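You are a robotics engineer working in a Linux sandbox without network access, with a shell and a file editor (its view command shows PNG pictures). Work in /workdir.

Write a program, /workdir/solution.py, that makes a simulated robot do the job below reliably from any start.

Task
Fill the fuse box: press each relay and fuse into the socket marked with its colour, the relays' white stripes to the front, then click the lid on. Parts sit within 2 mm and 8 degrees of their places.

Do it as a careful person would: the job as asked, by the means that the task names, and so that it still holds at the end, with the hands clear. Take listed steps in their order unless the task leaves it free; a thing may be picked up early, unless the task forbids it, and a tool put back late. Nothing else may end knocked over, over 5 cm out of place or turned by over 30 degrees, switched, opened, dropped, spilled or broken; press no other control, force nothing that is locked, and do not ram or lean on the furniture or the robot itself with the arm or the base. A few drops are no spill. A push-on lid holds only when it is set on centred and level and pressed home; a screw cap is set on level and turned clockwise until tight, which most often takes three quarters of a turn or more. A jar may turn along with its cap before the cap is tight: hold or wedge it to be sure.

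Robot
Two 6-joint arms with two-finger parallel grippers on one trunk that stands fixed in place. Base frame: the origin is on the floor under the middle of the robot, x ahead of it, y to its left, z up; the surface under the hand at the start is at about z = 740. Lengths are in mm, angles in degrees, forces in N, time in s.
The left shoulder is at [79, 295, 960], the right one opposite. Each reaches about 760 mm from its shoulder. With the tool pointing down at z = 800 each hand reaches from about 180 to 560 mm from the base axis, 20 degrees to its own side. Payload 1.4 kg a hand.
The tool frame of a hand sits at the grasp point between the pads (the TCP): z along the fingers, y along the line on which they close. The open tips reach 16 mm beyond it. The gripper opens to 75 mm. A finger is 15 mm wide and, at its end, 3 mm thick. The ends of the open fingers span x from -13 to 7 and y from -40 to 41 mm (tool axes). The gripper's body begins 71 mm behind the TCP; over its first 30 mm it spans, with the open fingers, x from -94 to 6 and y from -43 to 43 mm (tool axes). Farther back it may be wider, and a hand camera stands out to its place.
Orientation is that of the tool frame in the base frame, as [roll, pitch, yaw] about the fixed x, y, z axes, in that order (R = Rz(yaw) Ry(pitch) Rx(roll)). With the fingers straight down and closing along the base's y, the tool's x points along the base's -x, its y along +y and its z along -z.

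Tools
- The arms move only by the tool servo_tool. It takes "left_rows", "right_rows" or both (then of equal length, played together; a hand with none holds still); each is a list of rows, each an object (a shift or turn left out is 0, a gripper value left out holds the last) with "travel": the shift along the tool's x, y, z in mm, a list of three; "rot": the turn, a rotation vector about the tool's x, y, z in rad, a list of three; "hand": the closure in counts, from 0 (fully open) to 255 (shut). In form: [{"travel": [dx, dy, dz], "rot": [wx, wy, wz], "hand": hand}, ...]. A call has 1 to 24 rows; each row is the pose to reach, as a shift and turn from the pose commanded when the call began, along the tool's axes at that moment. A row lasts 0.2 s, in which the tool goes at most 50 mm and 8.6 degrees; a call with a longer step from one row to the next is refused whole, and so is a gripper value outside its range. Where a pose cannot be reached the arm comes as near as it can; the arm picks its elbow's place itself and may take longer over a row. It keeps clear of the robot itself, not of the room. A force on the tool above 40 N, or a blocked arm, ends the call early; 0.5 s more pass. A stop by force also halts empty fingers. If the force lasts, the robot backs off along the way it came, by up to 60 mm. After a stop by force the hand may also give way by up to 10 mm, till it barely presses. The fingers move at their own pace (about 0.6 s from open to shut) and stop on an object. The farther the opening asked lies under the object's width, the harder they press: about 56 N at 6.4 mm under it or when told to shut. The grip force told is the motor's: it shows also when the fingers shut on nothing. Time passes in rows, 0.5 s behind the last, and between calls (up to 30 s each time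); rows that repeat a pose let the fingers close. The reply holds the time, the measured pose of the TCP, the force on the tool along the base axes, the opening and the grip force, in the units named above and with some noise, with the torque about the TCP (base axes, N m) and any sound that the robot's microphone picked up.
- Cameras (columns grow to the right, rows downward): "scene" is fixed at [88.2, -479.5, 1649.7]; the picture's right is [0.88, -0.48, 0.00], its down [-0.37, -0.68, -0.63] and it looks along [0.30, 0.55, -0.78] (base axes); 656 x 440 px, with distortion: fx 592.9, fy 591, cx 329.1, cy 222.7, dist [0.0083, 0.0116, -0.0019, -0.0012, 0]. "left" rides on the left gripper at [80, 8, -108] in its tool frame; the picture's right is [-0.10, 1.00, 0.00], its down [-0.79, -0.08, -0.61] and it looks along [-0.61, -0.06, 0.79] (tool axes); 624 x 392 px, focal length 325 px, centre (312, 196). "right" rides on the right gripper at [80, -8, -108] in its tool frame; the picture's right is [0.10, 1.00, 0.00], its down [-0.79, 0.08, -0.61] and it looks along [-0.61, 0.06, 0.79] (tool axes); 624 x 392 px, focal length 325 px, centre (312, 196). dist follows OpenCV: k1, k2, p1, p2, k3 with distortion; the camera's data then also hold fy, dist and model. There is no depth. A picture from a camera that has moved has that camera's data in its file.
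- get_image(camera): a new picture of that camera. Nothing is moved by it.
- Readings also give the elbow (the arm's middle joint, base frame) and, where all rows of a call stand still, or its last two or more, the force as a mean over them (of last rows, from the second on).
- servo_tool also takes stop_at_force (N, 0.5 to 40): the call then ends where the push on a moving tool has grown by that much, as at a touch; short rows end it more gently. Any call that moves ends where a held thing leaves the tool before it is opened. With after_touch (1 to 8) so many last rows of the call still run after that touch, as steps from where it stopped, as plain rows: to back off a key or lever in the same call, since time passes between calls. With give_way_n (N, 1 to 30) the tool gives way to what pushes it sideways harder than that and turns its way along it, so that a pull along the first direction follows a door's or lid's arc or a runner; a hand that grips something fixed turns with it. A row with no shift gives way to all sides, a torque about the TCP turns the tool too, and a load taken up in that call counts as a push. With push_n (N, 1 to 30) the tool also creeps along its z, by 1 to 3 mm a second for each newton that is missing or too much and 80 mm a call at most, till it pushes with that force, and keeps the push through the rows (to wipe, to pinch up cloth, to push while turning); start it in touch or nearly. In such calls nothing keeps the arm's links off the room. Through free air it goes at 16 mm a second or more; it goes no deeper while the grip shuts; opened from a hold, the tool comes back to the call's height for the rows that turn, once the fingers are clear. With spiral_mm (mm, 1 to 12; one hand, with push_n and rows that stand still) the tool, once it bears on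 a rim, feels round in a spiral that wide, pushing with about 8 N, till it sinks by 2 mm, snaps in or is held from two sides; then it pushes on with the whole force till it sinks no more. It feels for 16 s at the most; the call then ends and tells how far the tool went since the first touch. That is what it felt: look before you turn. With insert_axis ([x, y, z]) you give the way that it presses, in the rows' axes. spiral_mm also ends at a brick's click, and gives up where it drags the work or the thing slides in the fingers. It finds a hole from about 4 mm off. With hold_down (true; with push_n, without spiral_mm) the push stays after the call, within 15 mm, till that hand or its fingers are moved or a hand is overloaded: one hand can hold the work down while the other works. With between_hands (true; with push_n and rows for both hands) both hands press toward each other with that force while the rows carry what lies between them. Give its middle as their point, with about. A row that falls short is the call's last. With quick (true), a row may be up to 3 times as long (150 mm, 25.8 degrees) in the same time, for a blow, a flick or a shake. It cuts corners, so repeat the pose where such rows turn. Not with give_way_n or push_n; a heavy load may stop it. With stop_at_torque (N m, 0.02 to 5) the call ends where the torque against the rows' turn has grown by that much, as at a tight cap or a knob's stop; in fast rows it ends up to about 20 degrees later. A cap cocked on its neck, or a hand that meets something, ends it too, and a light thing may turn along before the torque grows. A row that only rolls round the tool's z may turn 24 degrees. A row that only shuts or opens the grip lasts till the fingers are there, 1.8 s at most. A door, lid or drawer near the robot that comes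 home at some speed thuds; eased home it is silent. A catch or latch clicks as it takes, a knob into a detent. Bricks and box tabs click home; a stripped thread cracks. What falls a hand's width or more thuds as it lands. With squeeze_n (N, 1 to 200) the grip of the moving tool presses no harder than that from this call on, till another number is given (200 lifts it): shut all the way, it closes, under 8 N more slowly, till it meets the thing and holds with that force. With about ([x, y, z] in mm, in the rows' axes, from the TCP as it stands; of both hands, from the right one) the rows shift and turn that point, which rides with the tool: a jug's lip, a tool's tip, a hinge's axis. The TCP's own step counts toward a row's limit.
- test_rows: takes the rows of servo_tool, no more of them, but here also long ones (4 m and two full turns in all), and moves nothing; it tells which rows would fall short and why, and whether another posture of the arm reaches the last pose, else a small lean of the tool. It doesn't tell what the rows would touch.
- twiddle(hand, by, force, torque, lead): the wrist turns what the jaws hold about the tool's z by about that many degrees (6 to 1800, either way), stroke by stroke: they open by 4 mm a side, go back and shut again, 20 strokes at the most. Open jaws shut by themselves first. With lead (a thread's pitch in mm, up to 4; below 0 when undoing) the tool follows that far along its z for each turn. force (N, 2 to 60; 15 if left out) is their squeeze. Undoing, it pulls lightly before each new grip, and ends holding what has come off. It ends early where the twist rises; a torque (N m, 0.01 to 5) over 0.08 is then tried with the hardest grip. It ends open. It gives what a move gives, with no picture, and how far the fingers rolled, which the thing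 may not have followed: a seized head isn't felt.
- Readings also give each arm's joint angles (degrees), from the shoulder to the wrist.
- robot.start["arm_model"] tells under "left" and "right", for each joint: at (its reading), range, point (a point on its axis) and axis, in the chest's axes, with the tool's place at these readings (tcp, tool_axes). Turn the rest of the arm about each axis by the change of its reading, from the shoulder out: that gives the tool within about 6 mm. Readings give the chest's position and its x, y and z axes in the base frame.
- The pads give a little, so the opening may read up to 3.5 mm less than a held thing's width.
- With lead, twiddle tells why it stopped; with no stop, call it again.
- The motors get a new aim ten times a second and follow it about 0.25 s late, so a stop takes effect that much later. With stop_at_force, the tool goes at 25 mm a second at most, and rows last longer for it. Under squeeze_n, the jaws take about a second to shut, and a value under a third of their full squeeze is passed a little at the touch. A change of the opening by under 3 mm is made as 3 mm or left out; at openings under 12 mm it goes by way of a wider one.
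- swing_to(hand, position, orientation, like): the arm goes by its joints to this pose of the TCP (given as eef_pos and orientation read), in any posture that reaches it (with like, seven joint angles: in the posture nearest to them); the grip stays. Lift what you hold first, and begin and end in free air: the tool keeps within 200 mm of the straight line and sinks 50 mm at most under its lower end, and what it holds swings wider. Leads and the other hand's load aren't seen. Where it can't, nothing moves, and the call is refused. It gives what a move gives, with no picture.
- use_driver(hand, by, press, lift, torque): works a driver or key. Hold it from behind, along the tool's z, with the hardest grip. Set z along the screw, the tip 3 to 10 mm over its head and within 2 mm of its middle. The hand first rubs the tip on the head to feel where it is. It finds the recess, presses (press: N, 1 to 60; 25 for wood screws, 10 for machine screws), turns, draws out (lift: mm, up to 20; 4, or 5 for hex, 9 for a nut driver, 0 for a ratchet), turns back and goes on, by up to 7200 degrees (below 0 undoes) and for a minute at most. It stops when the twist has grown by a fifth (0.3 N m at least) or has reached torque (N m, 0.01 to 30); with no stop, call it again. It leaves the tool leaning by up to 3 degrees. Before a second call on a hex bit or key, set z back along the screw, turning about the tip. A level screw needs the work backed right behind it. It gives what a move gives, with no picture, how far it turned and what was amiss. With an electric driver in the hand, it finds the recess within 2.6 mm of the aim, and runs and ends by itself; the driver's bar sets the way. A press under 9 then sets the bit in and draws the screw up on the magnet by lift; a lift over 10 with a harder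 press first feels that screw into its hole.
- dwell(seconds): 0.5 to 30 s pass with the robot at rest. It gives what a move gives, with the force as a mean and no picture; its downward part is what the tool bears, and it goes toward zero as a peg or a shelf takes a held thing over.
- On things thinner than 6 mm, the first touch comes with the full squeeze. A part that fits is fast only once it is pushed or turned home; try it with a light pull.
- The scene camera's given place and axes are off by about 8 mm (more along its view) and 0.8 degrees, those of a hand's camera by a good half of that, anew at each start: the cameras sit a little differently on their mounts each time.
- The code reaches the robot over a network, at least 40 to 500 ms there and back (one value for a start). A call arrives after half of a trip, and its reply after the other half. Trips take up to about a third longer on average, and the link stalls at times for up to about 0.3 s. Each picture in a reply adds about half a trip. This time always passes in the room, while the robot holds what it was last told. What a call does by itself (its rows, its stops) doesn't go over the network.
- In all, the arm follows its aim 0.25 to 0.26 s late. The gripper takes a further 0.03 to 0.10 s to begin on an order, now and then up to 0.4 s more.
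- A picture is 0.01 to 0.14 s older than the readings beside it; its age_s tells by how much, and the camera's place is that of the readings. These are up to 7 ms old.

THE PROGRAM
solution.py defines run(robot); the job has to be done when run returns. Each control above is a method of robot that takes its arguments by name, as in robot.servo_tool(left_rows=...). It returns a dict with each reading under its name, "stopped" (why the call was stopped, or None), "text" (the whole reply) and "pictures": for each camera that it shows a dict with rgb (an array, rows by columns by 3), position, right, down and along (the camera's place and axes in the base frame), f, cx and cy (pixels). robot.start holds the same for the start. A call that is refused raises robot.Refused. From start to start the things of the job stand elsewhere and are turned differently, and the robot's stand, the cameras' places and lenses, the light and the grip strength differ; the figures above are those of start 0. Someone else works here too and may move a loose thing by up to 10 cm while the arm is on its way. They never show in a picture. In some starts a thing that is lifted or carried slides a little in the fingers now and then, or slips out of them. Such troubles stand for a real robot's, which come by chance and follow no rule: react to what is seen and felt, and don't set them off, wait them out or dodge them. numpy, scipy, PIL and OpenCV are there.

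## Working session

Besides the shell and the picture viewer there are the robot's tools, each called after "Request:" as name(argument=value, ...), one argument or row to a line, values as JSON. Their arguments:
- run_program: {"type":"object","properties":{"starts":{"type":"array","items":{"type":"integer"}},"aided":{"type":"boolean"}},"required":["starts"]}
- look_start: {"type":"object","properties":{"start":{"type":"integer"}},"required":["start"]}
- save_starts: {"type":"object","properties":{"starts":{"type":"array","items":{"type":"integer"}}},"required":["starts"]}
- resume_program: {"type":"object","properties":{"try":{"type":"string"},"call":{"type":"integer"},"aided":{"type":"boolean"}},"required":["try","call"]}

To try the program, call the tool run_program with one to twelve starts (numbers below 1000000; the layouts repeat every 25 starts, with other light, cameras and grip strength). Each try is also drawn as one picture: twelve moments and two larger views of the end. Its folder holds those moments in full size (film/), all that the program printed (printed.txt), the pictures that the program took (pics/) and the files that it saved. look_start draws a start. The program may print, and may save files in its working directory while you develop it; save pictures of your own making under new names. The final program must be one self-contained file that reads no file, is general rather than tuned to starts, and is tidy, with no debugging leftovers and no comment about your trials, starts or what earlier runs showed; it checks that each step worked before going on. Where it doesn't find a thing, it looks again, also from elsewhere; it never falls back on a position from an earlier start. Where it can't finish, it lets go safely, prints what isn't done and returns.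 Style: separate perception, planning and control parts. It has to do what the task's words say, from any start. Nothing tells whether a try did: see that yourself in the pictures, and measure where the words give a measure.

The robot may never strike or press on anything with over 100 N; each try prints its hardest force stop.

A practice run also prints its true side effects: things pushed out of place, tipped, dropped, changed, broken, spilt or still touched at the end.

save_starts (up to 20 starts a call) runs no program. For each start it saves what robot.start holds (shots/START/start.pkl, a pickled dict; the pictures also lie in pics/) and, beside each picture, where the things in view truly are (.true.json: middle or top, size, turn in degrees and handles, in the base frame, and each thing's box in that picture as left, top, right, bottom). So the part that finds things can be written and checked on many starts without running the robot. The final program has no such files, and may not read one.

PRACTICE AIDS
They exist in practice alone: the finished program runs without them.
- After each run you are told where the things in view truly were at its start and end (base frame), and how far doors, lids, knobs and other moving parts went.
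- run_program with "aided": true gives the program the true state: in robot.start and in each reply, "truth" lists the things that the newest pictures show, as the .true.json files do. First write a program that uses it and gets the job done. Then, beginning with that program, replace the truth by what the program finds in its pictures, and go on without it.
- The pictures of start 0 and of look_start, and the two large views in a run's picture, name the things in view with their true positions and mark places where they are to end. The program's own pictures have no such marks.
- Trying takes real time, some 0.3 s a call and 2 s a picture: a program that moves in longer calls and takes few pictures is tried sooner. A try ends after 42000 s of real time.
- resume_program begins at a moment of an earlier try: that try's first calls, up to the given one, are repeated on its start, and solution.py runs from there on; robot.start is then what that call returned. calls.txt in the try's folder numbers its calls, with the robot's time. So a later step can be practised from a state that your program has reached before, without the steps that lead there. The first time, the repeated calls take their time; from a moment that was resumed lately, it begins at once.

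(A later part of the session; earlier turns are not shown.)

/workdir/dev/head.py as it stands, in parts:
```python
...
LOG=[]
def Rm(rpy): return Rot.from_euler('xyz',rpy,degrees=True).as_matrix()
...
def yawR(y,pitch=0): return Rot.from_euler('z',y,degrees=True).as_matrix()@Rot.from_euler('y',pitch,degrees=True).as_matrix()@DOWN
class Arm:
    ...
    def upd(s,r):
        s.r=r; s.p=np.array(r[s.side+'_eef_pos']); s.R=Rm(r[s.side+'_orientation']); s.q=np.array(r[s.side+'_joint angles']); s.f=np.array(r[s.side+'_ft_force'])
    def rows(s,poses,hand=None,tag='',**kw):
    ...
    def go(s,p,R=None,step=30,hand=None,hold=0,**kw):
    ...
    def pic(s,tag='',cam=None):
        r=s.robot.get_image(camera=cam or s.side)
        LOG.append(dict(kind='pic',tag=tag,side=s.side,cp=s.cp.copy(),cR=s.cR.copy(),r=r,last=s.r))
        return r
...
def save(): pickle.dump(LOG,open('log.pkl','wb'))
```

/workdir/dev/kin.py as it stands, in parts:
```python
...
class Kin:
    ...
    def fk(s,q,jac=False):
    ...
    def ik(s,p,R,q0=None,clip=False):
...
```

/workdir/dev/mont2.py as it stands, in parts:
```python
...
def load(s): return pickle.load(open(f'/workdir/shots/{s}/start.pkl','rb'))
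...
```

```bash
cd /workdir; cat > dev/t2.py <<'E'
import sys; sys.path.insert(0,'/workdir/dev')
from head import *; from kin import *
np.set_printoptions(suppress=True,precision=2,linewidth=200)
st=pickle.load(open('/workdir/shots/0/start.pkl','rb')); K=Kin(st,'left')
L=pickle.load(open('/workdir/runs/004_start0/log.pkl','rb'))
for e in L:
    if e['kind']=='move':
        r=e['r']; q=np.array(r['left_joint angles'])[J]; p,R,Jm=K.fk(q,True)
        Jm[:3]/=1000
        print(q,Jm.T@np.r_[r['left_ft_force'],r['left_wrist_torque']], r['left_eef_pos'], r['left_orientation'])
    else:
        pc=list(e['r']['pictures'].values())[0]
        if 'left' in e['r']['pictures']:
            Rc=np.array([pc['right'],pc['down'],pc['along']]).T; R=Rm(e['last']['left_orientation'])
            print('    cam',R.T@(pc['position']-e['last']['left_eef_pos']),(R.T@Rc).ravel().round(3),pc['age_s'])
E
python3 dev/t2.py
```

```text
[21.3 48.  44.  83.7 90.  21.3] [ 0.08  1.08  2.03  1.64  0.11 -0.15] [464.4, 125.2, 945.8] [-178.4, 4.1, -179.9]
    cam [  79.21    7.81 -109.  ] [-0.1  -0.79 -0.61  0.99 -0.08 -0.06 -0.   -0.61  0.79] 0.034
[19.6 63.6 28.2 79.2 90.1 19.8] [-0.38  1.62  2.04  1.67  0.2  -0.19] [526.3, 118.6, 885.8] [-177.0, 8.5, -179.5]
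    cam [  79.16    7.58 -106.1 ] [-0.1  -0.79 -0.61  0.99 -0.08 -0.06 -0.   -0.61  0.79] 0.03
[21.8 46.5 68.2 65.7 90.1 21.7] [ 0.09 -0.72 -2.26 -1.94 -0.08  0.14] [440.7, 130.1, 854.0] [179.8, -0.4, 179.8]
    cam [  79.59    7.8  -108.52] [-0.1  -0.78 -0.61  0.99 -0.08 -0.06 -0.   -0.62  0.79] 0.027
[20.2 62.2 42.1 82.3 85.7 19.9] [ 0.69  1.27  2.09  1.59 -0.05 -0.13] [460.5, 123.3, 848.1] [-178.3, -7.7, 179.8]
    cam [  79.27    7.54 -109.33] [-0.1  -0.78 -0.61  0.99 -0.08 -0.06  0.   -0.62  0.79] 0.046
[20.2 62.9 40.7 82.1 85.8 19.9] [ 0.23  1.85  2.58  1.88  0.14 -0.25] [465.8, 121.9, 847.5] [-178.0, -6.8, 179.8]
    cam [  79.9     8.19 -108.45] [-0.1  -0.79 -0.61  0.99 -0.08 -0.06 -0.   -0.61  0.79] 0.014
[13.6 55.1 58.9 78.4 86.7 13.7] [-0.28 -0.1  -1.66 -1.82  0.    0.09] [435.7, 188.5, 841.7] [-179.7, -12.9, -179.6]
    cam [  80.11    7.71 -108.19] [-0.1  -0.79 -0.61  0.99 -0.08 -0.06 -0.   -0.61  0.79] 0.035
[25.  67.  35.9 81.2 84.9 24.3] [ 0.57  1.57  2.24  1.7   0.09 -0.31] [461.6, 76.9, 832.2] [-177.1, -5.8, 179.4]
    cam [  79.42    7.78 -109.06] [-0.1  -0.79 -0.61  0.99 -0.08 -0.06  0.   -0.61  0.79] 0.021
[19.5 42.9 76.3 48.9 93.8 19.2] [ 0.31 -0.49 -1.82 -1.51 -0.15  0.16] [484.9, 146.1, 842.4] [-179.6, 12.6, -179.8]
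    cam [  79.53    7.6  -108.52] [-0.1  -0.79 -0.61  0.99 -0.08 -0.06 -0.   -0.61  0.79] 0.026
[13.3 41.3 81.8 44.7 93.1 13.2] [ 0.26 -0.26 -1.15 -0.93 -0.06  0.05] [489.3, 197.8, 830.9] [179.8, 12.7, -179.8]
    cam [  79.53    7.63 -108.21] [-0.1  -0.79 -0.61  0.99 -0.07 -0.06  0.   -0.61  0.79] 0.039
[24.8 48.7 67.5 51.5 94.7 24.2] [-0.02  0.84  1.9   1.51 -0.05 -0.12] [491.0, 95.7, 835.0] [-179.1, 13.1, 180.0]
    cam [  79.9     7.9  -108.57] [-0.1  -0.79 -0.61  0.99 -0.08 -0.06 -0.   -0.61  0.79] 0.017
[25.  46.1 66.  56.  95.  24.4] [ 0.16  0.11 -0.68 -0.81 -0.06  0.08] [484.8, 97.9, 861.8] [-179.5, 12.8, 180.0]
    cam [  80.01    7.96 -108.29] [-0.1  -0.79 -0.61  0.99 -0.08 -0.06 -0.   -0.61  0.79] 0.041
```

```bash
cd /workdir; cat > dev/e2.py <<'E'
def run(robot):
    np.set_printoptions(suppress=True,precision=2,linewidth=200)
    L=Arm(robot,'left'); K=Kin(robot.start,'left')
    def rep(t):
        q=L.q[J]; qc,_=K.ik(L.cp,L.cR,q); p,R,Jm=K.fk(q,True); Jm[:3]/=1000
        tau=Jm.T@np.r_[L.r['left_ft_force'],L.r['left_wrist_torque']]
        ex=[l for l in L.r['text'].split('\n') if not l.startswith(('left','right','chest','time_s'))]
        print('%-8s t=%5.1f'%(t,L.r['time_s']),'e',L.p-L.cp,'dq',qc-q,'tau',tau,ex)
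    def dwell(t):
        r=robot.dwell(seconds=t); L.upd(r); LOG.append(dict(kind='move',tag='dwell',side='left',cp=L.cp.copy(),cR=L.cR.copy(),r=r)); rep('dwell')
    rep('start')
    P=np.array([450,150,860.]); R0=yawR(0,-20)
    L.go(P,R0); rep('go'); dwell(1); dwell(3); L.pic('a')
    for ax in range(3):
        for sg in (1,-1):
            d=np.eye(3)[ax]*sg*30
            L.go(P+d,step=10); rep('out%d%+d'%(ax,sg)); L.go(P,step=10); rep('back'); dwell(1); L.pic('b')
    q0,_=K.ik(P,R0)
    for j,st in [(0,.3),(1,.4),(2,.4),(3,1.2),(4,.6),(5,.6)]:
        for k in [1,2,3,4,5,6,5,4,3,2,1,0,-1,-2,-3,-4,0]:
            q=q0.copy(); q[j]+=k*st
            L.rows([K.fk(q)]*2); rep('j%d %.1f'%(j,k*st))
    save()
E
cat dev/head.py dev/kin.py dev/e2.py > solution.py
```

```text
(no output)
```

Request:
run_program(
  starts=[0],
  aided=true,
)

```text
start 0: the program ran to its end; ended at 173 s after 130 calls; force stops 0; side effects: none; picture: runs/005_start0/film.png
truly, at the start (base frame, mm): grey relay middle [420.0, 422.0, 767.0], turned -66.0 degrees; black relay middle [444.0, 369.0, 767.0], turned -66.0 degrees; purple relay middle [461.0, 472.0, 767.0], turned -66.0 degrees; black relay middle [485.0, 419.0, 767.0], turned -66.0 degrees; grey relay middle [397.0, 475.0, 767.0], turned -66.0 degrees; orange fuse middle [537.0, -113.0, 765.0], turned -89.0 degrees; yellow fuse middle [479.0, -114.0, 765.0], turned -89.0 degrees; blue fuse middle [538.0, -251.0, 765.0], turned -89.0 degrees; green fuse middle [480.0, -206.0, 765.0], turned -89.0 degrees; red fuse middle [538.0, -205.0, 765.0], turned -89.0 degrees; yellow fuse middle [479.0, -160.0, 765.0], turned -89.0 degrees; orange fuse middle [537.0, -159.0, 765.0], turned -89.0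 degrees; green fuse middle [480.0, -252.0, 765.0], turned -89.0 degrees; fuse box lid middle [620.0, 428.0, 773.0], turned -93.0 degrees; relay holder middle [447.0, 434.0, 750.0], turned -66.0 degrees; scrap tray middle [405.0, -670.0, 754.0], turned -90.0 degrees
truly, at the end (base frame, mm): grey relay middle [420.0, 422.0, 767.0], turned -66.0 degrees; black relay middle [444.0, 369.0, 767.0], turned -66.0 degrees; purple relay middle [461.0, 472.0, 767.0], turned -66.0 degrees; black relay middle [485.0, 419.0, 767.0], turned -66.0 degrees; grey relay middle [397.0, 475.0, 767.0], turned -66.0 degrees; orange fuse middle [537.0, -113.0, 765.0], turned -89.0 degrees; yellow fuse middle [479.0, -114.0, 765.0], turned -89.0 degrees; blue fuse middle [538.0, -251.0, 765.0], turned -89.0 degrees; green fuse middle [480.0, -206.0, 765.0], turned -89.0 degrees; red fuse middle [538.0, -205.0, 765.0], turned -89.0 degrees; yellow fuse middle [479.0, -160.0, 765.0], turned -89.0 degrees; orange fuse middle [537.0, -159.0, 765.0], turned -89.0 degrees; green fuse middle [480.0, -252.0, 765.0], turned -89.0 degrees; fuse box lid middle [620.0, 428.0, 773.0], turned -93.0 degrees; relay holder middle [447.0, 434.0, 750.0], turned -66.0 degrees; scrap tray middle [405.0, -670.0, 754.0], turned -90.0 degrees
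3 -0.02] []
j4 -1.8  t=148.1 e [ 0.82 -0.12  0.6 ] dq [-0.18 -0.22  0.52 -0.46 -0.59 -0.18] tau [-0.41  0.22  0.47  0.29  0.21 -0.04] []
j4 -2.4  t=149.4 e [ 0.47 -0.6   0.79] dq [-0.18 -0.22  0.52 -0.36 -0.29 -0.08] tau [-0.25 -0.17  0.02  0.09  0.17 -0.02] []
j4 0.0   t=150.7 e [-1.4 -1.  -0.7] dq [-0.08 -0.02  0.02 -0.26  0.41 -0.08] tau [-0.17  0.48  0.66  0.33  0.03 -0.05] []
j5 0.6   t=152.0 e [-0.7  -1.04  0.3 ] dq [-0.18 -0.02  0.12 -0.26  0.21  0.02] tau [ 0.1   0.48  1.47  1.03 -0.07 -0.11] []
j5 1.2   t=153.3 e [-0.41 -0.58  0.5 ] dq [-0.08 -0.02  0.12 -0.26  0.11  0.22] tau [-0.06  0.04 -0.01 -0.05  0.07 -0.07] []
j5 1.8   t=154.6 e [-0.42 -0.62  0.49] dq [-0.08 -0.02  0.12 -0.26  0.11  0.32] tau [-0.06  0.07  0.41  0.3  -0.01 -0.05] []
j5 2.4   t=155.8 e [ 0.37 -1.86  1.09] dq [-0.18 -0.12  0.42 -0.26  0.11  0.12] tau [-0.    0.19  0.66  0.48  0.02 -0.11] []
j5 3.0   t=157.2 e [ 0.15 -0.6   0.58] dq [-0.08 -0.12  0.32 -0.26  0.11  0.32] tau [ 0.32  0.03  0.42  0.35 -0.16 -0.  ] []
j5 3.6   t=158.5 e [ 0.22 -1.44  0.47] dq [-0.18 -0.12  0.32 -0.26  0.11  0.02] tau [ 0.11 -0.73 -1.32 -0.81 -0.09  0.05] []
j5 3.0   t=159.8 e [ 0.35 -0.7   0.28] dq [ 0.02 -0.12  0.32 -0.26  0.21 -0.08] tau [-0.04 -0.18 -0.39 -0.25  0.03  0.01] []
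j5 2.4   t=161.1 e [-0.13 -1.56  0.09] dq [-0.18 -0.12  0.32 -0.26  0.01 -0.48] tau [-0.11 -0.43 -0.92 -0.59  0.02  0.07] []
j5 1.8   t=162.3 e [-0.12 -1.12  0.39] dq [-0.08 -0.12  0.32 -0.36  0.11 -0.38] tau [ 0.24  0.03 -0.51 -0.5  -0.09  0.08] []
j5 1.2   t=163.7 e [-1.41 -0.08 -1.  ] dq [-0.08 -0.02 -0.08 -0.16  0.01 -0.18] tau [-0.05 -0.21 -1.25 -0.98 -0.04  0.12] []
j5 0.6   t=164.9 e [-0.5  -0.04  0.1 ] dq [ 0.02 -0.02  0.22 -0.36  0.01 -0.28] tau [-0.07  0.37  0.14 -0.09  0.03  0.05] []
j5 0.0   t=166.2 e [-0.5 -0.1 -0.2] dq [ 0.02 -0.12  0.22 -0.36  0.01 -0.28] tau [ 0.11  0.75  1.85  1.22 -0.02 -0.04] []
j5 -0.6  t=167.6 e [-0.2  -0.16  0.1 ] dq [ 0.02 -0.12  0.22 -0.36  0.11 -0.18] tau [ 0.09  0.12 -0.04 -0.09  0.    0.06] []
j5 -1.2  t=168.9 e [ 0.09 -1.12  1.  ] dq [-0.18 -0.12  0.32 -0.36 -0.09 -0.38] tau [ 0.08 -0.08 -0.    0.05 -0.06  0.  ] []
j5 -1.8  t=170.2 e [ 0.08 -0.38  0.39] dq [-0.08 -0.12  0.32 -0.36 -0.09 -0.28] tau [-0.23 -0.46 -0.63 -0.31  0.09  0.04] []
j5 -2.4  t=171.5 e [0.36 0.46 0.49] dq [ 0.12 -0.12  0.32 -0.36  0.01 -0.18] tau [ 0.45 -0.15 -0.44 -0.3  -0.13  0.07] []
j5 0.0   t=172.8 e [-0.2  0.6  0.1] dq [ 0.02 -0.02  0.12 -0.26 -0.09  0.22] tau [-0.04 -1.07 -1.88 -1.11  0.02  0.04] []
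```

```bash
cd /workdir; head -92 runs/005_start0/printed.txt | cut -c1-150 | sed 's/  */ /g'
```

```text
start t= 0.0 e [0. 0. 0.] dq [-0.01 -0.01 0.02 -0.08 0.01 -0.01] tau [ 0.15 0.01 -0.21 -0.2 -0.03 0.02] []
go t= 2.1 e [-1.5 0.3 0.1] dq [ 0.12 0.18 -0.18 -0.16 0.41 0.32] tau [-0.2 0.46 1.71 1.34 0.06 -0.14] []
dwell t= 4.0 e [-1.5 0.1 0. ] dq [ 0.12 0.08 -0.08 -0.16 0.41 0.32] tau [-0.42 0.28 1.38 1.09 0.16 -0.19] []
dwell t= 7.9 e [-1.3 0. 0.1] dq [ 0.12 0.08 -0.08 -0.16 0.41 0.32] tau [-0.14 0.33 0.99 0.73 0.07 -0.1 ] []
out0+1 t= 9.9 e [ 0.3 -0.1 0. ] dq [ 0.04 0.28 -0.5 0.57 0.03 -0.19] tau [ 0.52 0.58 1.72 1.25 -0.2 -0.02] []
back t= 11.4 e [-1.4 -0.3 -1.2] dq [ 0.02 -0.22 0.12 -0.26 0.41 0.22] tau [ 0.16 -0.03 -1.35 -1.17 -0.07 0.05] []
dwell t= 13.3 e [-1.4 0. -1.9] dq [ 0.02 -0.22 0.02 -0.16 0.41 0.22] tau [ 0.14 0.22 -0.95 -0.91 -0.08 0.07] []
out0-1 t= 15.4 e [-1.2 -0.2 -0.9] dq [ 0.02 -0.14 0.09 -0.31 0.45 0.25] tau [-0.15 -0.43 -1.91 -1.37 0.04 0.02] []
back t= 16.9 e [-0.3 -0.7 0.2] dq [-0.08 0.38 -0.58 0.64 0.01 -0.28] tau [ 0.22 0.51 1.97 1.42 -0.08 -0.05] []
dwell t= 18.8 e [ 0.1 -0.7 0.1] dq [-0.08 0.28 -0.48 0.64 0.01 -0.28] tau [-0.05 0.4 1.38 0.96 0.02 -0.08] []
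out1+1 t= 20.9 e [-1.4 0.3 -1. ] dq [-0.14 -0.18 0.02 -0.36 -0.21 -0.25] tau [-0.09 -0.04 -1.42 -1.17 0.1 0.05] []
back t= 22.4 e [ 0.4 -1.3 0.2] dq [-0.08 0.08 -0.18 0.44 0.41 0.22] tau [-0.11 0.44 1.43 1.01 -0.01 -0.1 ] []
dwell t= 24.3 e [ 0.5 -1.4 0.2] dq [-0.08 0.08 -0.18 0.44 0.41 0.22] tau [ 0.06 0.53 1.46 0.98 -0.04 -0.14] []
out1-1 t= 26.3 e [-0.6 -0.8 0.4] dq [-0.04 0.38 -0.56 0.52 0.42 0.2 ] tau [-0.11 0.52 1.82 1.36 0.03 -0.15] []
back t= 27.8 e [-0.9 0.7 -1.9] dq [ 0.02 -0.22 0.02 -0.16 -0.19 -0.18] tau [-0.03 -0.12 -1.64 -1.32 0.03 0.12] []
dwell t= 29.7 e [-1. 0.9 -2. ] dq [ 0.02 -0.22 0.02 -0.16 -0.19 -0.18] tau [ 0.23 0.13 -0.93 -0.82 -0.06 0.09] []
out2+1 t= 31.7 e [ 0.3 0.6 -2.3] dq [ 0.02 -0.18 -0.17 0.28 -0.19 -0.08] tau [-0.14 1.12 1.24 0.46 0.05 -0. ] []
back t= 33.2 e [-0.8 0.1 1.6] dq [-0.08 0.28 0.02 -0.26 -0.19 -0.08] tau [-0.08 -0.32 0.64 0.75 0.05 -0.06] []
dwell t= 35.1 e [-0.9 0.5 1.1] dq [-0.08 0.18 0.02 -0.26 -0.19 -0.08] tau [-0.36 -0.21 0.33 0.41 0.18 -0.01] []
out2-1 t= 37.1 e [-0.3 0.6 1.8] dq [ 0.02 0.26 -0.01 -0.32 -0.19 -0.18] tau [ 0.19 -1.02 -0.82 -0.19 -0.05 0.04] []
back t= 38.6 e [-0.2 0.4 -2.1] dq [-0.08 -0.12 -0.38 0.44 -0.19 -0.08] tau [ 0.06 0.73 0.34 -0.07 -0.04 0.04] []
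dwell t= 40.5 e [ 0. 0.3 -1.9] dq [-0.08 -0.12 -0.28 0.44 -0.19 -0.08] tau [ 0.01 0.64 0.17 -0.21 0. 0.08] []
j0 0.3 t= 42.4 e [ 1.09 0.44 -0.5 ] dq [ 0.02 -0.12 0.12 0.14 -0.19 0.02] tau [ 0.06 0.71 0.94 0.45 -0.03 0.02] []
j0 0.6 t= 43.7 e [ 0.89 0.78 -0.8 ] dq [ 0.02 -0.12 0.02 0.14 -0.19 -0.08] tau [-0.28 -0.23 -0.76 -0.55 0.11 -0. ] []
j0 0.9 t= 45.0 e [ 0.6 0.01 -0.7 ] dq [ 0.02 -0.12 0.02 0.04 -0.19 0.02] tau [-0.11 0.55 0.39 0.02 -0. -0. ] []
j0 1.2 t= 46.2 e [ 0.53 -0.06 -0.5 ] dq [-0.08 -0.12 0.02 0.04 -0.19 -0.08] tau [-0.26 0.48 0.39 0.11 0.09 -0.06] []
j0 1.5 t= 47.5 e [ 0.86 0.56 -0.2 ] dq [ 0.02 -0.12 0.12 0.04 -0.19 0.02] tau [ 0.25 0.42 -0.05 -0.26 -0.11 0.08] []
j0 1.8 t= 48.8 e [1. 0.78 0. ] dq [ 0.02 -0.12 0.12 0.04 -0.19 0.02] tau [ 0.04 -0.09 -0.29 -0.24 -0.02 0.02] []
j0 1.5 t= 50.2 e [-0.44 -0.04 -1. ] dq [-0.08 -0.12 -0.08 0.04 -0.19 0.02] tau [ 0.21 -0.33 -1.17 -0.87 -0.06 0.1 ] []
j0 1.2 t= 51.5 e [-0.27 0.04 -0.8 ] dq [-0.08 -0.12 0.02 -0.06 -0.19 0.02] tau [-0.02 0.77 0.86 0.34 0.01 -0. ] []
j0 0.9 t= 52.9 e [-0.3 0.81 -1.1 ] dq [ 0.02 -0.12 0.02 -0.06 -0.19 0.02] tau [-0.04 0.02 0.2 0.19 0.02 -0. ] []
j0 0.6 t= 54.1 e [1.59 0.18 0.6 ] dq [ 0.02 -0.12 0.42 -0.16 -0.19 0.02] tau [ 0.01 0.47 1.35 0.93 -0.03 -0.04] []
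j0 0.3 t= 55.4 e [ 1.39 -0.06 0.7 ] dq [-0.08 -0.12 0.42 -0.16 -0.19 0.12] tau [-0. 0.5 0.92 0.53 0.01 -0.02] []
j0 0.0 t= 56.7 e [-0.3 -0.2 -0.5] dq [-0.18 -0.12 0.02 -0.16 -0.19 0.12] tau [-0.27 -0.41 -1.58 -1.18 0.11 0.07] []
j0 -0.3 t= 58.0 e [-0.68 -0.64 -0.3 ] dq [-0.18 -0.12 0.12 -0.26 -0.19 0.02] tau [ 0.12 0.7 1.07 0.58 -0.07 -0.05] []
j0 -0.6 t= 59.2 e [-0.65 -0.89 -0.4 ] dq [-0.28 -0.12 0.12 -0.26 -0.19 0.12] tau [ 0.09 -0.08 0.06 0.09 -0.06 -0.01] []
j0 -0.9 t= 60.5 e [-0.21 -0.15 -0.5 ] dq [-0.18 -0.12 0.22 -0.26 -0.19 0.02] tau [ 0.6 0.6 1.3 0.83 -0.23 0.01] []
j0 -1.2 t= 61.9 e [-0.36 -0.6 -0.4 ] dq [-0.18 -0.12 0.22 -0.26 -0.19 -0.08] tau [ 0.02 0.57 1.05 0.6 -0.02 -0.06] []
j0 0.0 t= 63.1 e [ 0. 0.1 -0.1] dq [-0.08 -0.12 0.22 -0.26 -0.19 -0.08] tau [-0.11 -0.49 -0.88 -0.53 0.05 0.02] []
j1 0.4 t= 64.4 e [-0.64 0.04 -0.12] dq [-0.08 0.18 -0.18 0.14 -0.19 -0.08] tau [ 0.03 0.32 1.55 1.17 -0.03 -0.04] []
j1 0.8 t= 65.7 e [ 0.23 -0.13 0.55] dq [-0.08 0.08 0.02 0.04 -0.19 -0.08] tau [-0.3 0.48 1.46 1.06 0.09 -0.09] []
j1 1.2 t= 67.1 e [ 0.03 -0.01 0.11] dq [-0.08 0.08 -0.18 0.14 -0.19 -0.08] tau [ 0.07 0.08 1.31 1.11 -0.03 -0.05] []
j1 1.6 t= 68.4 e [0.04 0. 0.77] dq [-0.08 0.18 -0.08 0.04 -0.19 -0.08] tau [ 0.22 -0.1 0.56 0.54 -0.12 -0.02] []
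j1 2.0 t= 69.7 e [0.46 0.11 0.13] dq [-0.08 0.08 -0.08 0.14 -0.19 -0.08] tau [ 0. 0.33 0.92 0.64 -0. -0.02] []
j1 2.4 t= 71.0 e [0.21 0.11 0.57] dq [-0.08 0.18 -0.18 0.14 -0.19 -0.08] tau [-0.25 -0.17 0.67 0.67 0.11 -0.07] []
j1 2.0 t= 72.2 e [-0.24 0.21 -1.17] dq [-0.08 -0.12 0.02 -0.06 -0.19 -0.08] tau [-0.22 0.24 0.06 -0.09 0.12 -0.03] []
j1 1.6 t= 73.5 e [-0.26 0.7 -2.23] dq [ 0.02 -0.32 0.02 0.04 -0.19 -0.08] tau [ 0.24 0.58 0.19 -0.13 -0.05 0.02] []
j1 1.2 t= 74.8 e [ 0.53 0.49 -3.09] dq [ 0.02 -0.52 0.22 0.04 -0.19 -0.08] tau [ 0.01 0.54 -0.06 -0.35 -0.02 0.04] []
j1 0.8 t= 76.1 e [ 0.23 0.37 -2.45] dq [ 0.02 -0.52 0.22 -0.06 -0.19 -0.08] tau [ 0.1 1. 0.6 -0.01 -0.07 0.02] []
j1 0.4 t= 77.3 e [ 0.16 -0.06 -1.52] dq [-0.08 -0.42 0.22 -0.16 -0.19 -0.08] tau [ 0.23 0.75 -0. -0.38 -0.1 0.05] []
j1 0.0 t= 78.6 e [ 0.2 0.2 -1.7] dq [-0.08 -0.42 0.32 -0.16 -0.19 -0.08] tau [-0.1 -0.11 -0.56 -0.44 0.03 0.01] []
j1 -0.4 t= 79.9 e [-0.04 0.16 -2.28] dq [-0.08 -0.52 0.22 -0.16 -0.19 -0.08] tau [ 0.3 -0.7 -1.53 -0.98 -0.1 0.08] []
j1 -0.8 t= 81.2 e [-0.96 -0.2 -1.97] dq [-0.18 -0.32 0.12 -0.16 -0.19 -0.08] tau [ 0.09 0.76 0.58 0.09 -0.03 -0.03] []
j1 -1.2 t= 82.5 e [-0.76 -0.25 -1.35] dq [-0.18 -0.22 0.02 -0.06 -0.19 -0.08] tau [ 0.03 -0.23 -1.19 -0.89 -0.01 0.06] []
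j1 -1.6 t= 83.8 e [-0.35 0.08 -2.25] dq [-0.08 -0.42 0.12 -0.16 -0.19 -0.08] tau [-0.11 0.52 0.25 -0.04 0.07 -0.02] []
j1 0.0 t= 85.1 e [ 0.4 -0.1 0.1] dq [-0.08 0.08 -0.08 0.14 -0.09 -0.08] tau [ 0.22 -0.26 -0.08 0.08 -0.09 0.02] []
j2 0.4 t= 86.4 e [ 1.16 -0.97 0.4 ] dq [-0.18 -0.12 0.22 0.04 -0.09 -0.08] tau [-0.36 -0.43 -0.7 -0.4 0.14 -0.04] []
j2 0.8 t= 87.7 e [ 0.74 -0.64 0.08] dq [-0.08 -0.12 0.12 0.04 -0.09 -0.08] tau [ 0.09 -0.18 -0.55 -0.37 -0.03 0.08] []
j2 1.2 t= 89.0 e [ 0.22 -0.11 -0.15] dq [-0.08 -0.02 0.02 0.04 -0.09 -0.08] tau [ 0.09 -0.36 -1.1 -0.79 -0.05 0.09] []
j2 1.6 t= 90.3 e [-0.18 0.11 -0.7 ] dq [ 0.02 -0.02 -0.08 0.04 0.01 -0.08] tau [ 0.35 -0.44 -0.68 -0.38 -0.15 0.06] []
j2 2.0 t= 91.5 e [-0.27 -0.08 -0.17] dq [ 0.02 -0.02 0.12 -0.06 0.01 -0.08] tau [ 0.08 0.3 0.4 0.19 -0.05 0.04] []
j2 2.4 t= 92.8 e [-0.64 -0.27 -0.85] dq [-0.08 -0.12 -0.08 0.04 0.01 -0.08] tau [-0.1 0.6 1.53 1.04 0.05 -0.07] []
j2 2.0 t= 94.1 e [-0.57 0.02 -0.67] dq [-0.08 -0.02 -0.08 -0.06 0.01 -0.08] tau [-0.23 1.08 1.65 0.87 0.09 -0.09] []
j2 1.6 t= 95.4 e [-0.58 -0.19 -0.3 ] dq [-0.08 -0.02 0.02 -0.16 0.01 -0.08] tau [ 0.15 0.33 0.55 0.31 -0.01 -0.07] []
j2 1.2 t= 96.7 e [-0.58 0.19 -0.65] dq [-0.08 -0.02 0.02 -0.16 0.01 -0.08] tau [ 0.13 0.89 1.22 0.6 -0.06 -0. ] []
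j2 0.8 t= 98.0 e [-0.06 0.66 -0.32] dq [ 0.12 -0.02 0.12 -0.26 0.01 -0.08] tau [-0.2 0.28 0.87 0.63 0.08 -0.04] []
j2 0.4 t= 99.2 e [-0.24 0.73 -0.1 ] dq [ 0.02 -0.02 0.12 -0.26 0.01 -0.08] tau [-0.19 0.27 0.56 0.33 0.06 -0.01] []
j2 0.0 t=100.5 e [-0.3 0.6 -0.2] dq [ 0.02 -0.02 0.12 -0.26 0.01 -0.08] tau [ 0.04 0.43 0.59 0.3 -0.02 -0. ] []
j2 -0.4 t=101.8 e [ 0.35 -0.14 0.58] dq [ 0.02 -0.02 0.32 -0.26 0.01 -0.08] tau [-0.36 0.42 1.09 0.75 0.13 -0.09] []
j2 -0.8 t=103.1 e [-0.89 0.52 -0.95] dq [ 0.02 -0.02 -0.08 -0.06 -0.09 -0.08] tau [ 0.02 0.27 0.09 -0.01 0.01 -0.01] []
j2 -1.2 t=104.3 e [-0.61 0.57 -0.7 ] dq [ 0.02 -0.02 -0.08 -0.16 -0.09 -0.08] tau [ 0.11 0.62 0.8 0.39 -0.04 -0.04] []
j2 -1.6 t=105.6 e [-0.82 0.41 -0.66] dq [ 0.02 -0.02 0.02 -0.16 -0.09 -0.08] tau [ 0.27 0.6 0.82 0.4 -0.08 -0.02] []
j2 0.0 t=106.9 e [-1.1 -0.1 0. ] dq [-0.08 0.18 -0.28 0.04 -0.09 -0.08] tau [-0.35 0.54 0.51 0.15 0.1 -0.04] []
j3 1.2 t=108.2 e [-0. -0.38 0.15] dq [-0.08 0.28 -0.28 0.44 -0.09 -0.08] tau [-0.26 0.25 -0.08 -0.21 0.09 -0.03] []
j3 2.4 t=109.4 e [ 0.41 -0.97 1.18] dq [-0.18 0.08 0.12 -0.16 -0.09 -0.08] tau [ 0.08 0.61 1.67 1.15 -0.07 -0.09] []
j3 3.6 t=110.7 e [ 0.44 -1.06 1.42] dq [-0.08 -0.02 0.32 -0.16 0.01 -0.08] tau [-0.47 0.58 1.5 1. 0.15 -0.1 ] []
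j3 4.8 t=112.0 e [ 0.97 -0.76 1.34] dq [-0.08 -0.02 0.32 -0.16 0.01 -0.08] tau [ 0.14 0.39 0.76 0.44 -0.04 -0.04] []
j3 6.0 t=113.2 e [ 1.11 -0.76 0.96] dq [ 0.02 -0.02 0.22 -0.06 0.01 -0.08] tau [ 0.15 0.48 1.08 0.64 -0.07 -0.02] []
j3 7.2 t=114.5 e [ 0.16 -0.16 0.08] dq [ 0.02 0.08 -0.18 0.14 0.01 -0.08] tau [ 0.09 0.36 0.4 0.13 -0.08 0.02] []
j3 6.0 t=115.9 e [-1.59 0.64 0.26] dq [ 0.02 0.08 -0.08 -0.36 0.11 -0.08] tau [-0.06 -0.31 -0.18 0.03 0.02 0.06] []
j3 4.8 t=117.2 e [-1.63 0.14 -0.06] dq [-0.18 0.08 -0.08 -0.26 -0.09 -0.08] tau [-0.04 0.51 0.67 0.32 -0.02 -0.01] []
j3 3.6 t=118.5 e [-0.96 1.04 0.12] dq [ 0.02 -0.12 0.22 -0.56 0.01 -0.08] tau [-0.15 0.32 1.25 0.94 0.04 -0.05] []
j3 2.4 t=119.8 e [-1.39 -0.07 -0.52] dq [-0.08 -0.02 -0.08 -0.26 -0.09 -0.08] tau [ 0.05 -0.45 -1.04 -0.66 -0.01 0.03] []
j3 1.2 t=121.1 e [-1.5 0.02 -0.15] dq [-0.08 -0.12 0.22 -0.66 -0.09 -0.08] tau [-0.42 -0.23 -0.23 -0.06 0.18 -0.03] []
j3 0.0 t=122.3 e [-1. -0.2 0. ] dq [-0.08 -0.12 0.32 -0.56 -0.09 -0.08] tau [ 0.13 0.08 0.28 0.23 -0.02 -0. ] []
j3 -1.2 t=123.7 e [-1.08 -0.32 -0.25] dq [-0.08 -0.12 0.32 -0.56 -0.09 -0.08] tau [ 0.05 0.26 0.77 0.57 -0.03 -0.04] []
j3 -2.4 t=124.9 e [-0.85 0.15 -0.21] dq [-0.08 -0.12 0.22 -0.46 -0.09 -0.08] tau [-0.08 -0.07 -0.75 -0.6 0.06 0.02] []
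j3 -3.6 t=126.2 e [-1.3 0.21 -0.37] dq [-0.08 -0.12 0.22 -0.46 -0.19 -0.08] tau [-0.22 -0.47 -1.21 -0.8 0.08 0. ] []
j3 -4.8 t=127.5 e [-2.22 0.86 -0.84] dq [-0.08 -0.02 0.02 -0.56 -0.19 -0.08] tau [-0.19 0.5 0.63 0.32 0.1 -0.06] []
j3 0.0 t=128.8 e [-0.3 -1.2 1.2] dq [-0.28 0.18 0.02 -0.06 -0.09 -0.08] tau [ 0.24 -0.18 -1.3 -1.06 -0.07 0.12] []
j4 0.6 t=130.0 e [ 0.17 -1.23 1.83] dq [-0.08 0.08 0.42 -0.56 0.11 -0.08] tau [ 0.04 -0.73 -1.13 -0.6 0.03 0.05] []
j4 1.2 t=131.3 e [-1.05 -0.96 0.25] dq [-0.08 -0.02 0.12 -0.36 0.21 -0.08] tau [-0.05 0.63 1.55 1.05 -0.04 -0.05] []
```

```bash
cd /workdir; cat > dev/t3.py <<'E'
import sys; sys.path.insert(0,'/workdir/dev')
from head import *
from scipy.optimize import least_squares
np.set_printoptions(suppress=True,precision=3,linewidth=200)
P=[]
for run in ['004','005']:
    L=pickle.load(open(f'/workdir/runs/{run}_start0/log.pkl','rb'))
    P+=[e['r']['pictures']['left'] for e in L if e['kind']=='pic' and 'left' in e['r']['pictures']]
def Kmat(p,f=None): f=f or p['f']; return np.array([[f,0,p['cx']-.5],[0,f,p['cy']-.5],[0,0,1]])
def pose(p): R=np.array([p['right'],p['down'],p['along']]); return R,-R@p['position']
S=3
# map pixel (u,v): u -> -Y , v -> -X
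def M(x0,y0): return np.array([[0,-1/S,x0],[-1/S,0,y0],[0,0,1]])
rect=[];Hs=[]
for p in P:
    R,t=pose(p); H=Kmat(p)@np.c_[R[:,0],R[:,1],R[:,2]*772+t]@M(620,290)
    Hs.append(H); rect.append(cv2.warpPerspective(p['rgb'],H,(340*S,200*S),flags=cv2.WARP_INVERSE_MAP|cv2.INTER_CUBIC))
cv2.imwrite('/workdir/view/a.png',np.vstack([np.hstack([rect[i],rect[j]]) for i,j in [(1,10),(7,11)]])[:,:,::-1])
pickle.dump((P,Hs,rect),open('/tmp/rect.pkl','wb'))
E
python3 dev/t3.py
```

```text
(no output)
```

View /workdir/view/a.png

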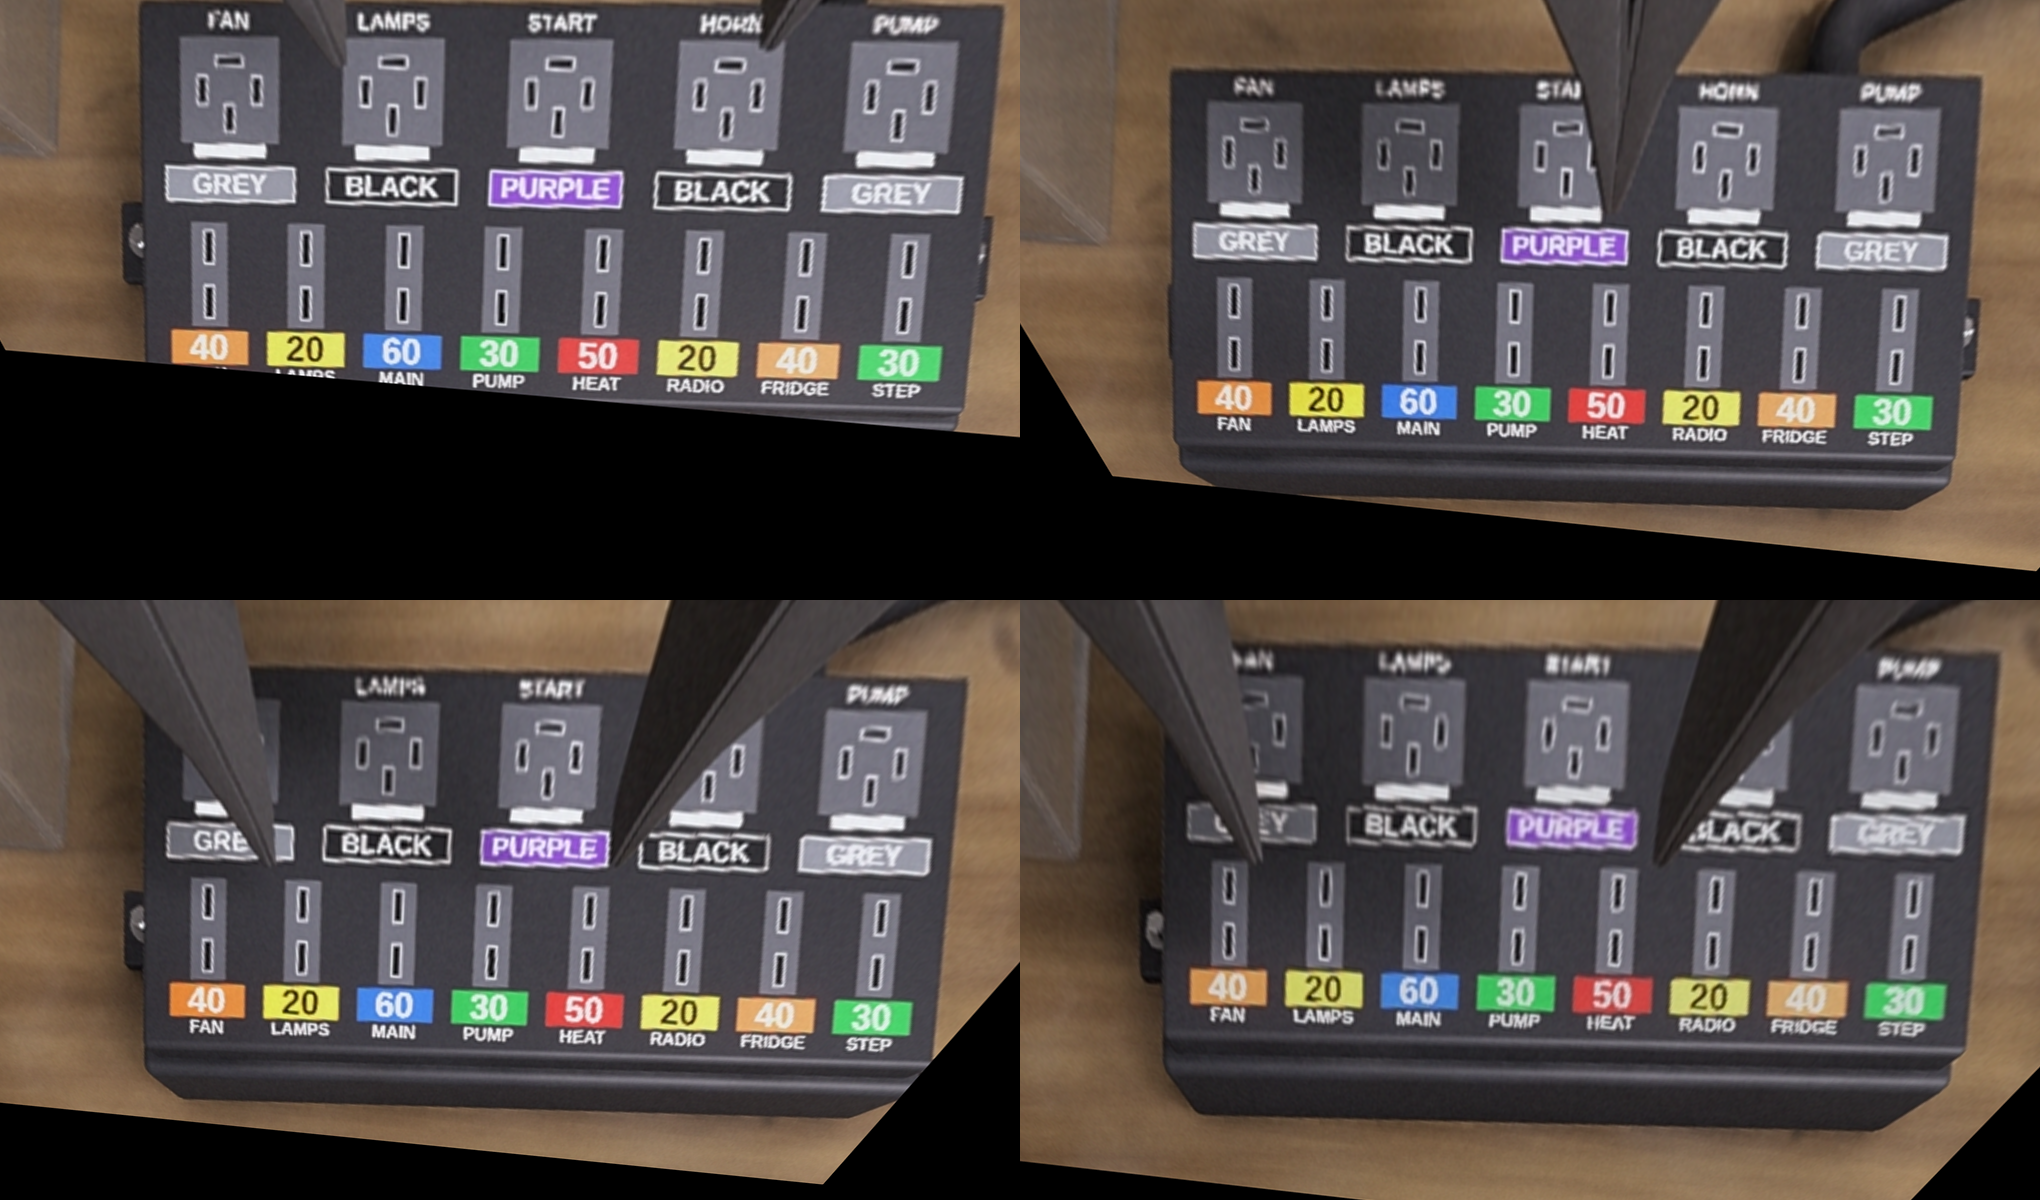

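```bash
cd /workdir; cat > dev/t4.py <<'E'
import sys; sys.path.insert(0,'/workdir/dev')
from head import *
from scipy.optimize import least_squares
np.set_printoptions(suppress=True,precision=3,linewidth=200)
P,Hs,rect=pickle.load(open('/tmp/rect.pkl','rb'))
ref=10
g=[cv2.cvtColor(r,cv2.COLOR_RGB2GRAY) for r in rect]
mask=np.zeros_like(g[0]); mask[75:440,160:950]=255; 
sift=cv2.SIFT_create(4000,contrastThreshold=0.02)
k0,d0=sift.detectAndCompute(g[ref],mask)
obs=[]
grid=np.array([(u,v) for u in range(200,921,45) for v in range(100,421,40)],np.float32)
HH=[]
for i in range(len(P)):
    k,d=sift.detectAndCompute(g[i],None)
    m=cv2.BFMatcher().knnMatch(d0,d,k=2); m=[a for a,b in m if a.distance<0.85*b.distance and np.hypot(*np.subtract(k0[a.queryIdx].pt,k[a.trainIdx].pt))<130]
    H,inl=cv2.findHomography(np.float32([k0[a.queryIdx].pt for a in m]),np.float32([k[a.trainIdx].pt for a in m]),cv2.RANSAC,2)
    # LK refine
    for it in range(3):
        w=cv2.warpPerspective(g[i],H,g[i].shape[::-1],flags=cv2.WARP_INVERSE_MAP|cv2.INTER_CUBIC)
        a=[];b=[]
        for u,v in grid.astype(int):
            T=g[ref][v-22:v+23,u-24:u+25]; I=w[v-27:v+28,u-29:u+30]
            c=cv2.matchTemplate(cv2.GaussianBlur(I,(0,0),1),cv2.GaussianBlur(T,(0,0),1),cv2.TM_CCOEFF_NORMED); y,x=np.unravel_index(c.argmax(),c.shape)
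            if c.max()>0.88 and 0<y<10 and 0<x<10:
                dx=.5*(c[y,x-1]-c[y,x+1])/(c[y,x-1]-2*c[y,x]+c[y,x+1]); dy=.5*(c[y-1,x]-c[y+1,x])/(c[y-1,x]-2*c[y,x]+c[y+1,x])
                a.append((u,v)); b.append((u+x-5+dx,v+y-5+dy))
        a=np.float32(a); b=cv2.perspectiveTransform(np.float32(b)[None],H)[0]
        H,inl=cv2.findHomography(a,b,cv2.RANSAC,1.2)
    inl=inl.ravel()>0
    obs.append((cv2.perspectiveTransform(a[inl][None],Hs[ref])[0],cv2.perspectiveTransform(b[inl][None],Hs[i])[0])); print(i,len(m),inl.sum())
def pose(p): R=np.array([p['right'],p['down'],p['along']]); return Rot.from_matrix(R),np.array(p['position'])
def cams(x): return [( (pose(p)[0]*Rot.from_rotvec(x[6*i:6*i+3])).as_matrix(), pose(p)[1]+x[6*i+3:6*i+6]) for i,p in enumerate(P)]
def res(x,free):
    f=325.2+x[-3]*free; c=np.array([311.5,195.5])+x[-2:]*free
    C=cams(x); R0,c0=C[ref]; out=[x[-3:]*1e-3]
    for i,(a,b) in enumerate(obs):
        d=np.c_[(a-c)/f,np.ones(len(a))]@R0; X=c0+d*((772-c0[2])/d[:,2])[:,None]
        Y=(X-C[i][1])@C[i][0].T; out.append((Y[:,:2]/Y[:,2:]*f+c-b).ravel())
        out.append(x[6*i:6*i+3]*.3); out.append(x[6*i+3:6*i+6]*.002)
    return np.concatenate(out)
for free in (1,0):
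    s=least_squares(res,np.zeros(6*len(P)+3),args=(free,),x_scale='jac'); print('rms',np.sqrt((s.fun**2).mean()),s.x[-3:])
for i in range(len(P)): print(i,np.degrees(s.x[6*i:6*i+3]),s.x[6*i+3:6*i+6])
C=cams(s.x); S=6; acc=[]
Mx=np.array([[0,-1/S,620],[-1/S,0,290],[0,0,1]])
Km=np.array([[325.2,0,311.5],[0,325.2,195.5],[0,0,1]])
for p,(R,c) in zip(P,C):
    t=-R@c; H=Km@np.c_[R[:,0],R[:,1],R[:,2]*772+t]@Mx
    acc.append(cv2.warpPerspective(p['rgb'],H,(340*S,200*S),flags=cv2.WARP_INVERSE_MAP|cv2.INTER_CUBIC))
med=np.median([acc[i] for i in (0,1,6,7,8,9,10,10,1)],0).astype(np.uint8)
cv2.imwrite('/workdir/view/a.png',med[:,:,::-1])
pickle.dump((P,C),open('/tmp/ba.pkl','wb'))
E
python3 dev/t4.py
```

```text
0 347 116
1 520 125
2 330 99
3 443 79
4 492 83
5 346 77
6 496 82
7 575 107
8 517 109
9 592 110
10 1966 153
11 447 105
12 412 104
13 415 103
14 411 104
15 423 106
16 427 104
17 414 104
rms 0.08996036269940275 [-0.073  0.124  1.37 ]
rms 0.0900122201845012 [-0.  0. -0.]
0 [-1.207 -2.729 -0.264] [ 1.01  -1.039 -0.042]
1 [-1.952 -5.358 -0.135] [-7.986  0.234 -8.936]
2 [ 0.061  0.496 -0.25 ] [11.711 -3.924 10.709]
3 [-1.557 -2.627 -0.13 ] [ 1.595 -1.825  1.114]
4 [-1.49  -2.59  -0.149] [ 1.595 -1.855  1.463]
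5 [-1.152 -2.983 -0.344] [ 5.921 -2.05   2.98 ]
6 [-1.83  -2.426 -0.168] [-0.355 -0.023  0.23 ]
7 [-0.84  -3.429 -0.245] [-0.288  0.43   0.202]
8 [-0.487 -3.427 -0.057] [ 0.25  -1.916  1.061]
9 [-1.203 -3.203 -0.048] [-1.794  0.75   0.455]
10 [-1.333 -3.241 -0.212] [-1.346  1.299 -0.453]
11 [-0.75  -3.259 -0.085] [-1.008  2.165 -0.231]
12 [-0.778 -3.337 -0.082] [-1.196  2.235 -0.865]
13 [-0.809 -3.226  0.088] [-1.921  0.998 -0.63 ]
14 [-0.727 -3.245 -0.014] [-1.295  1.908 -0.461]
15 [-0.896 -3.285  0.036] [-1.349  1.095 -1.052]
16 [-0.86  -3.231 -0.023] [-1.135  1.766 -0.453]
17 [-0.871 -3.297 -0.03 ] [-1.089  1.536 -0.975]
```

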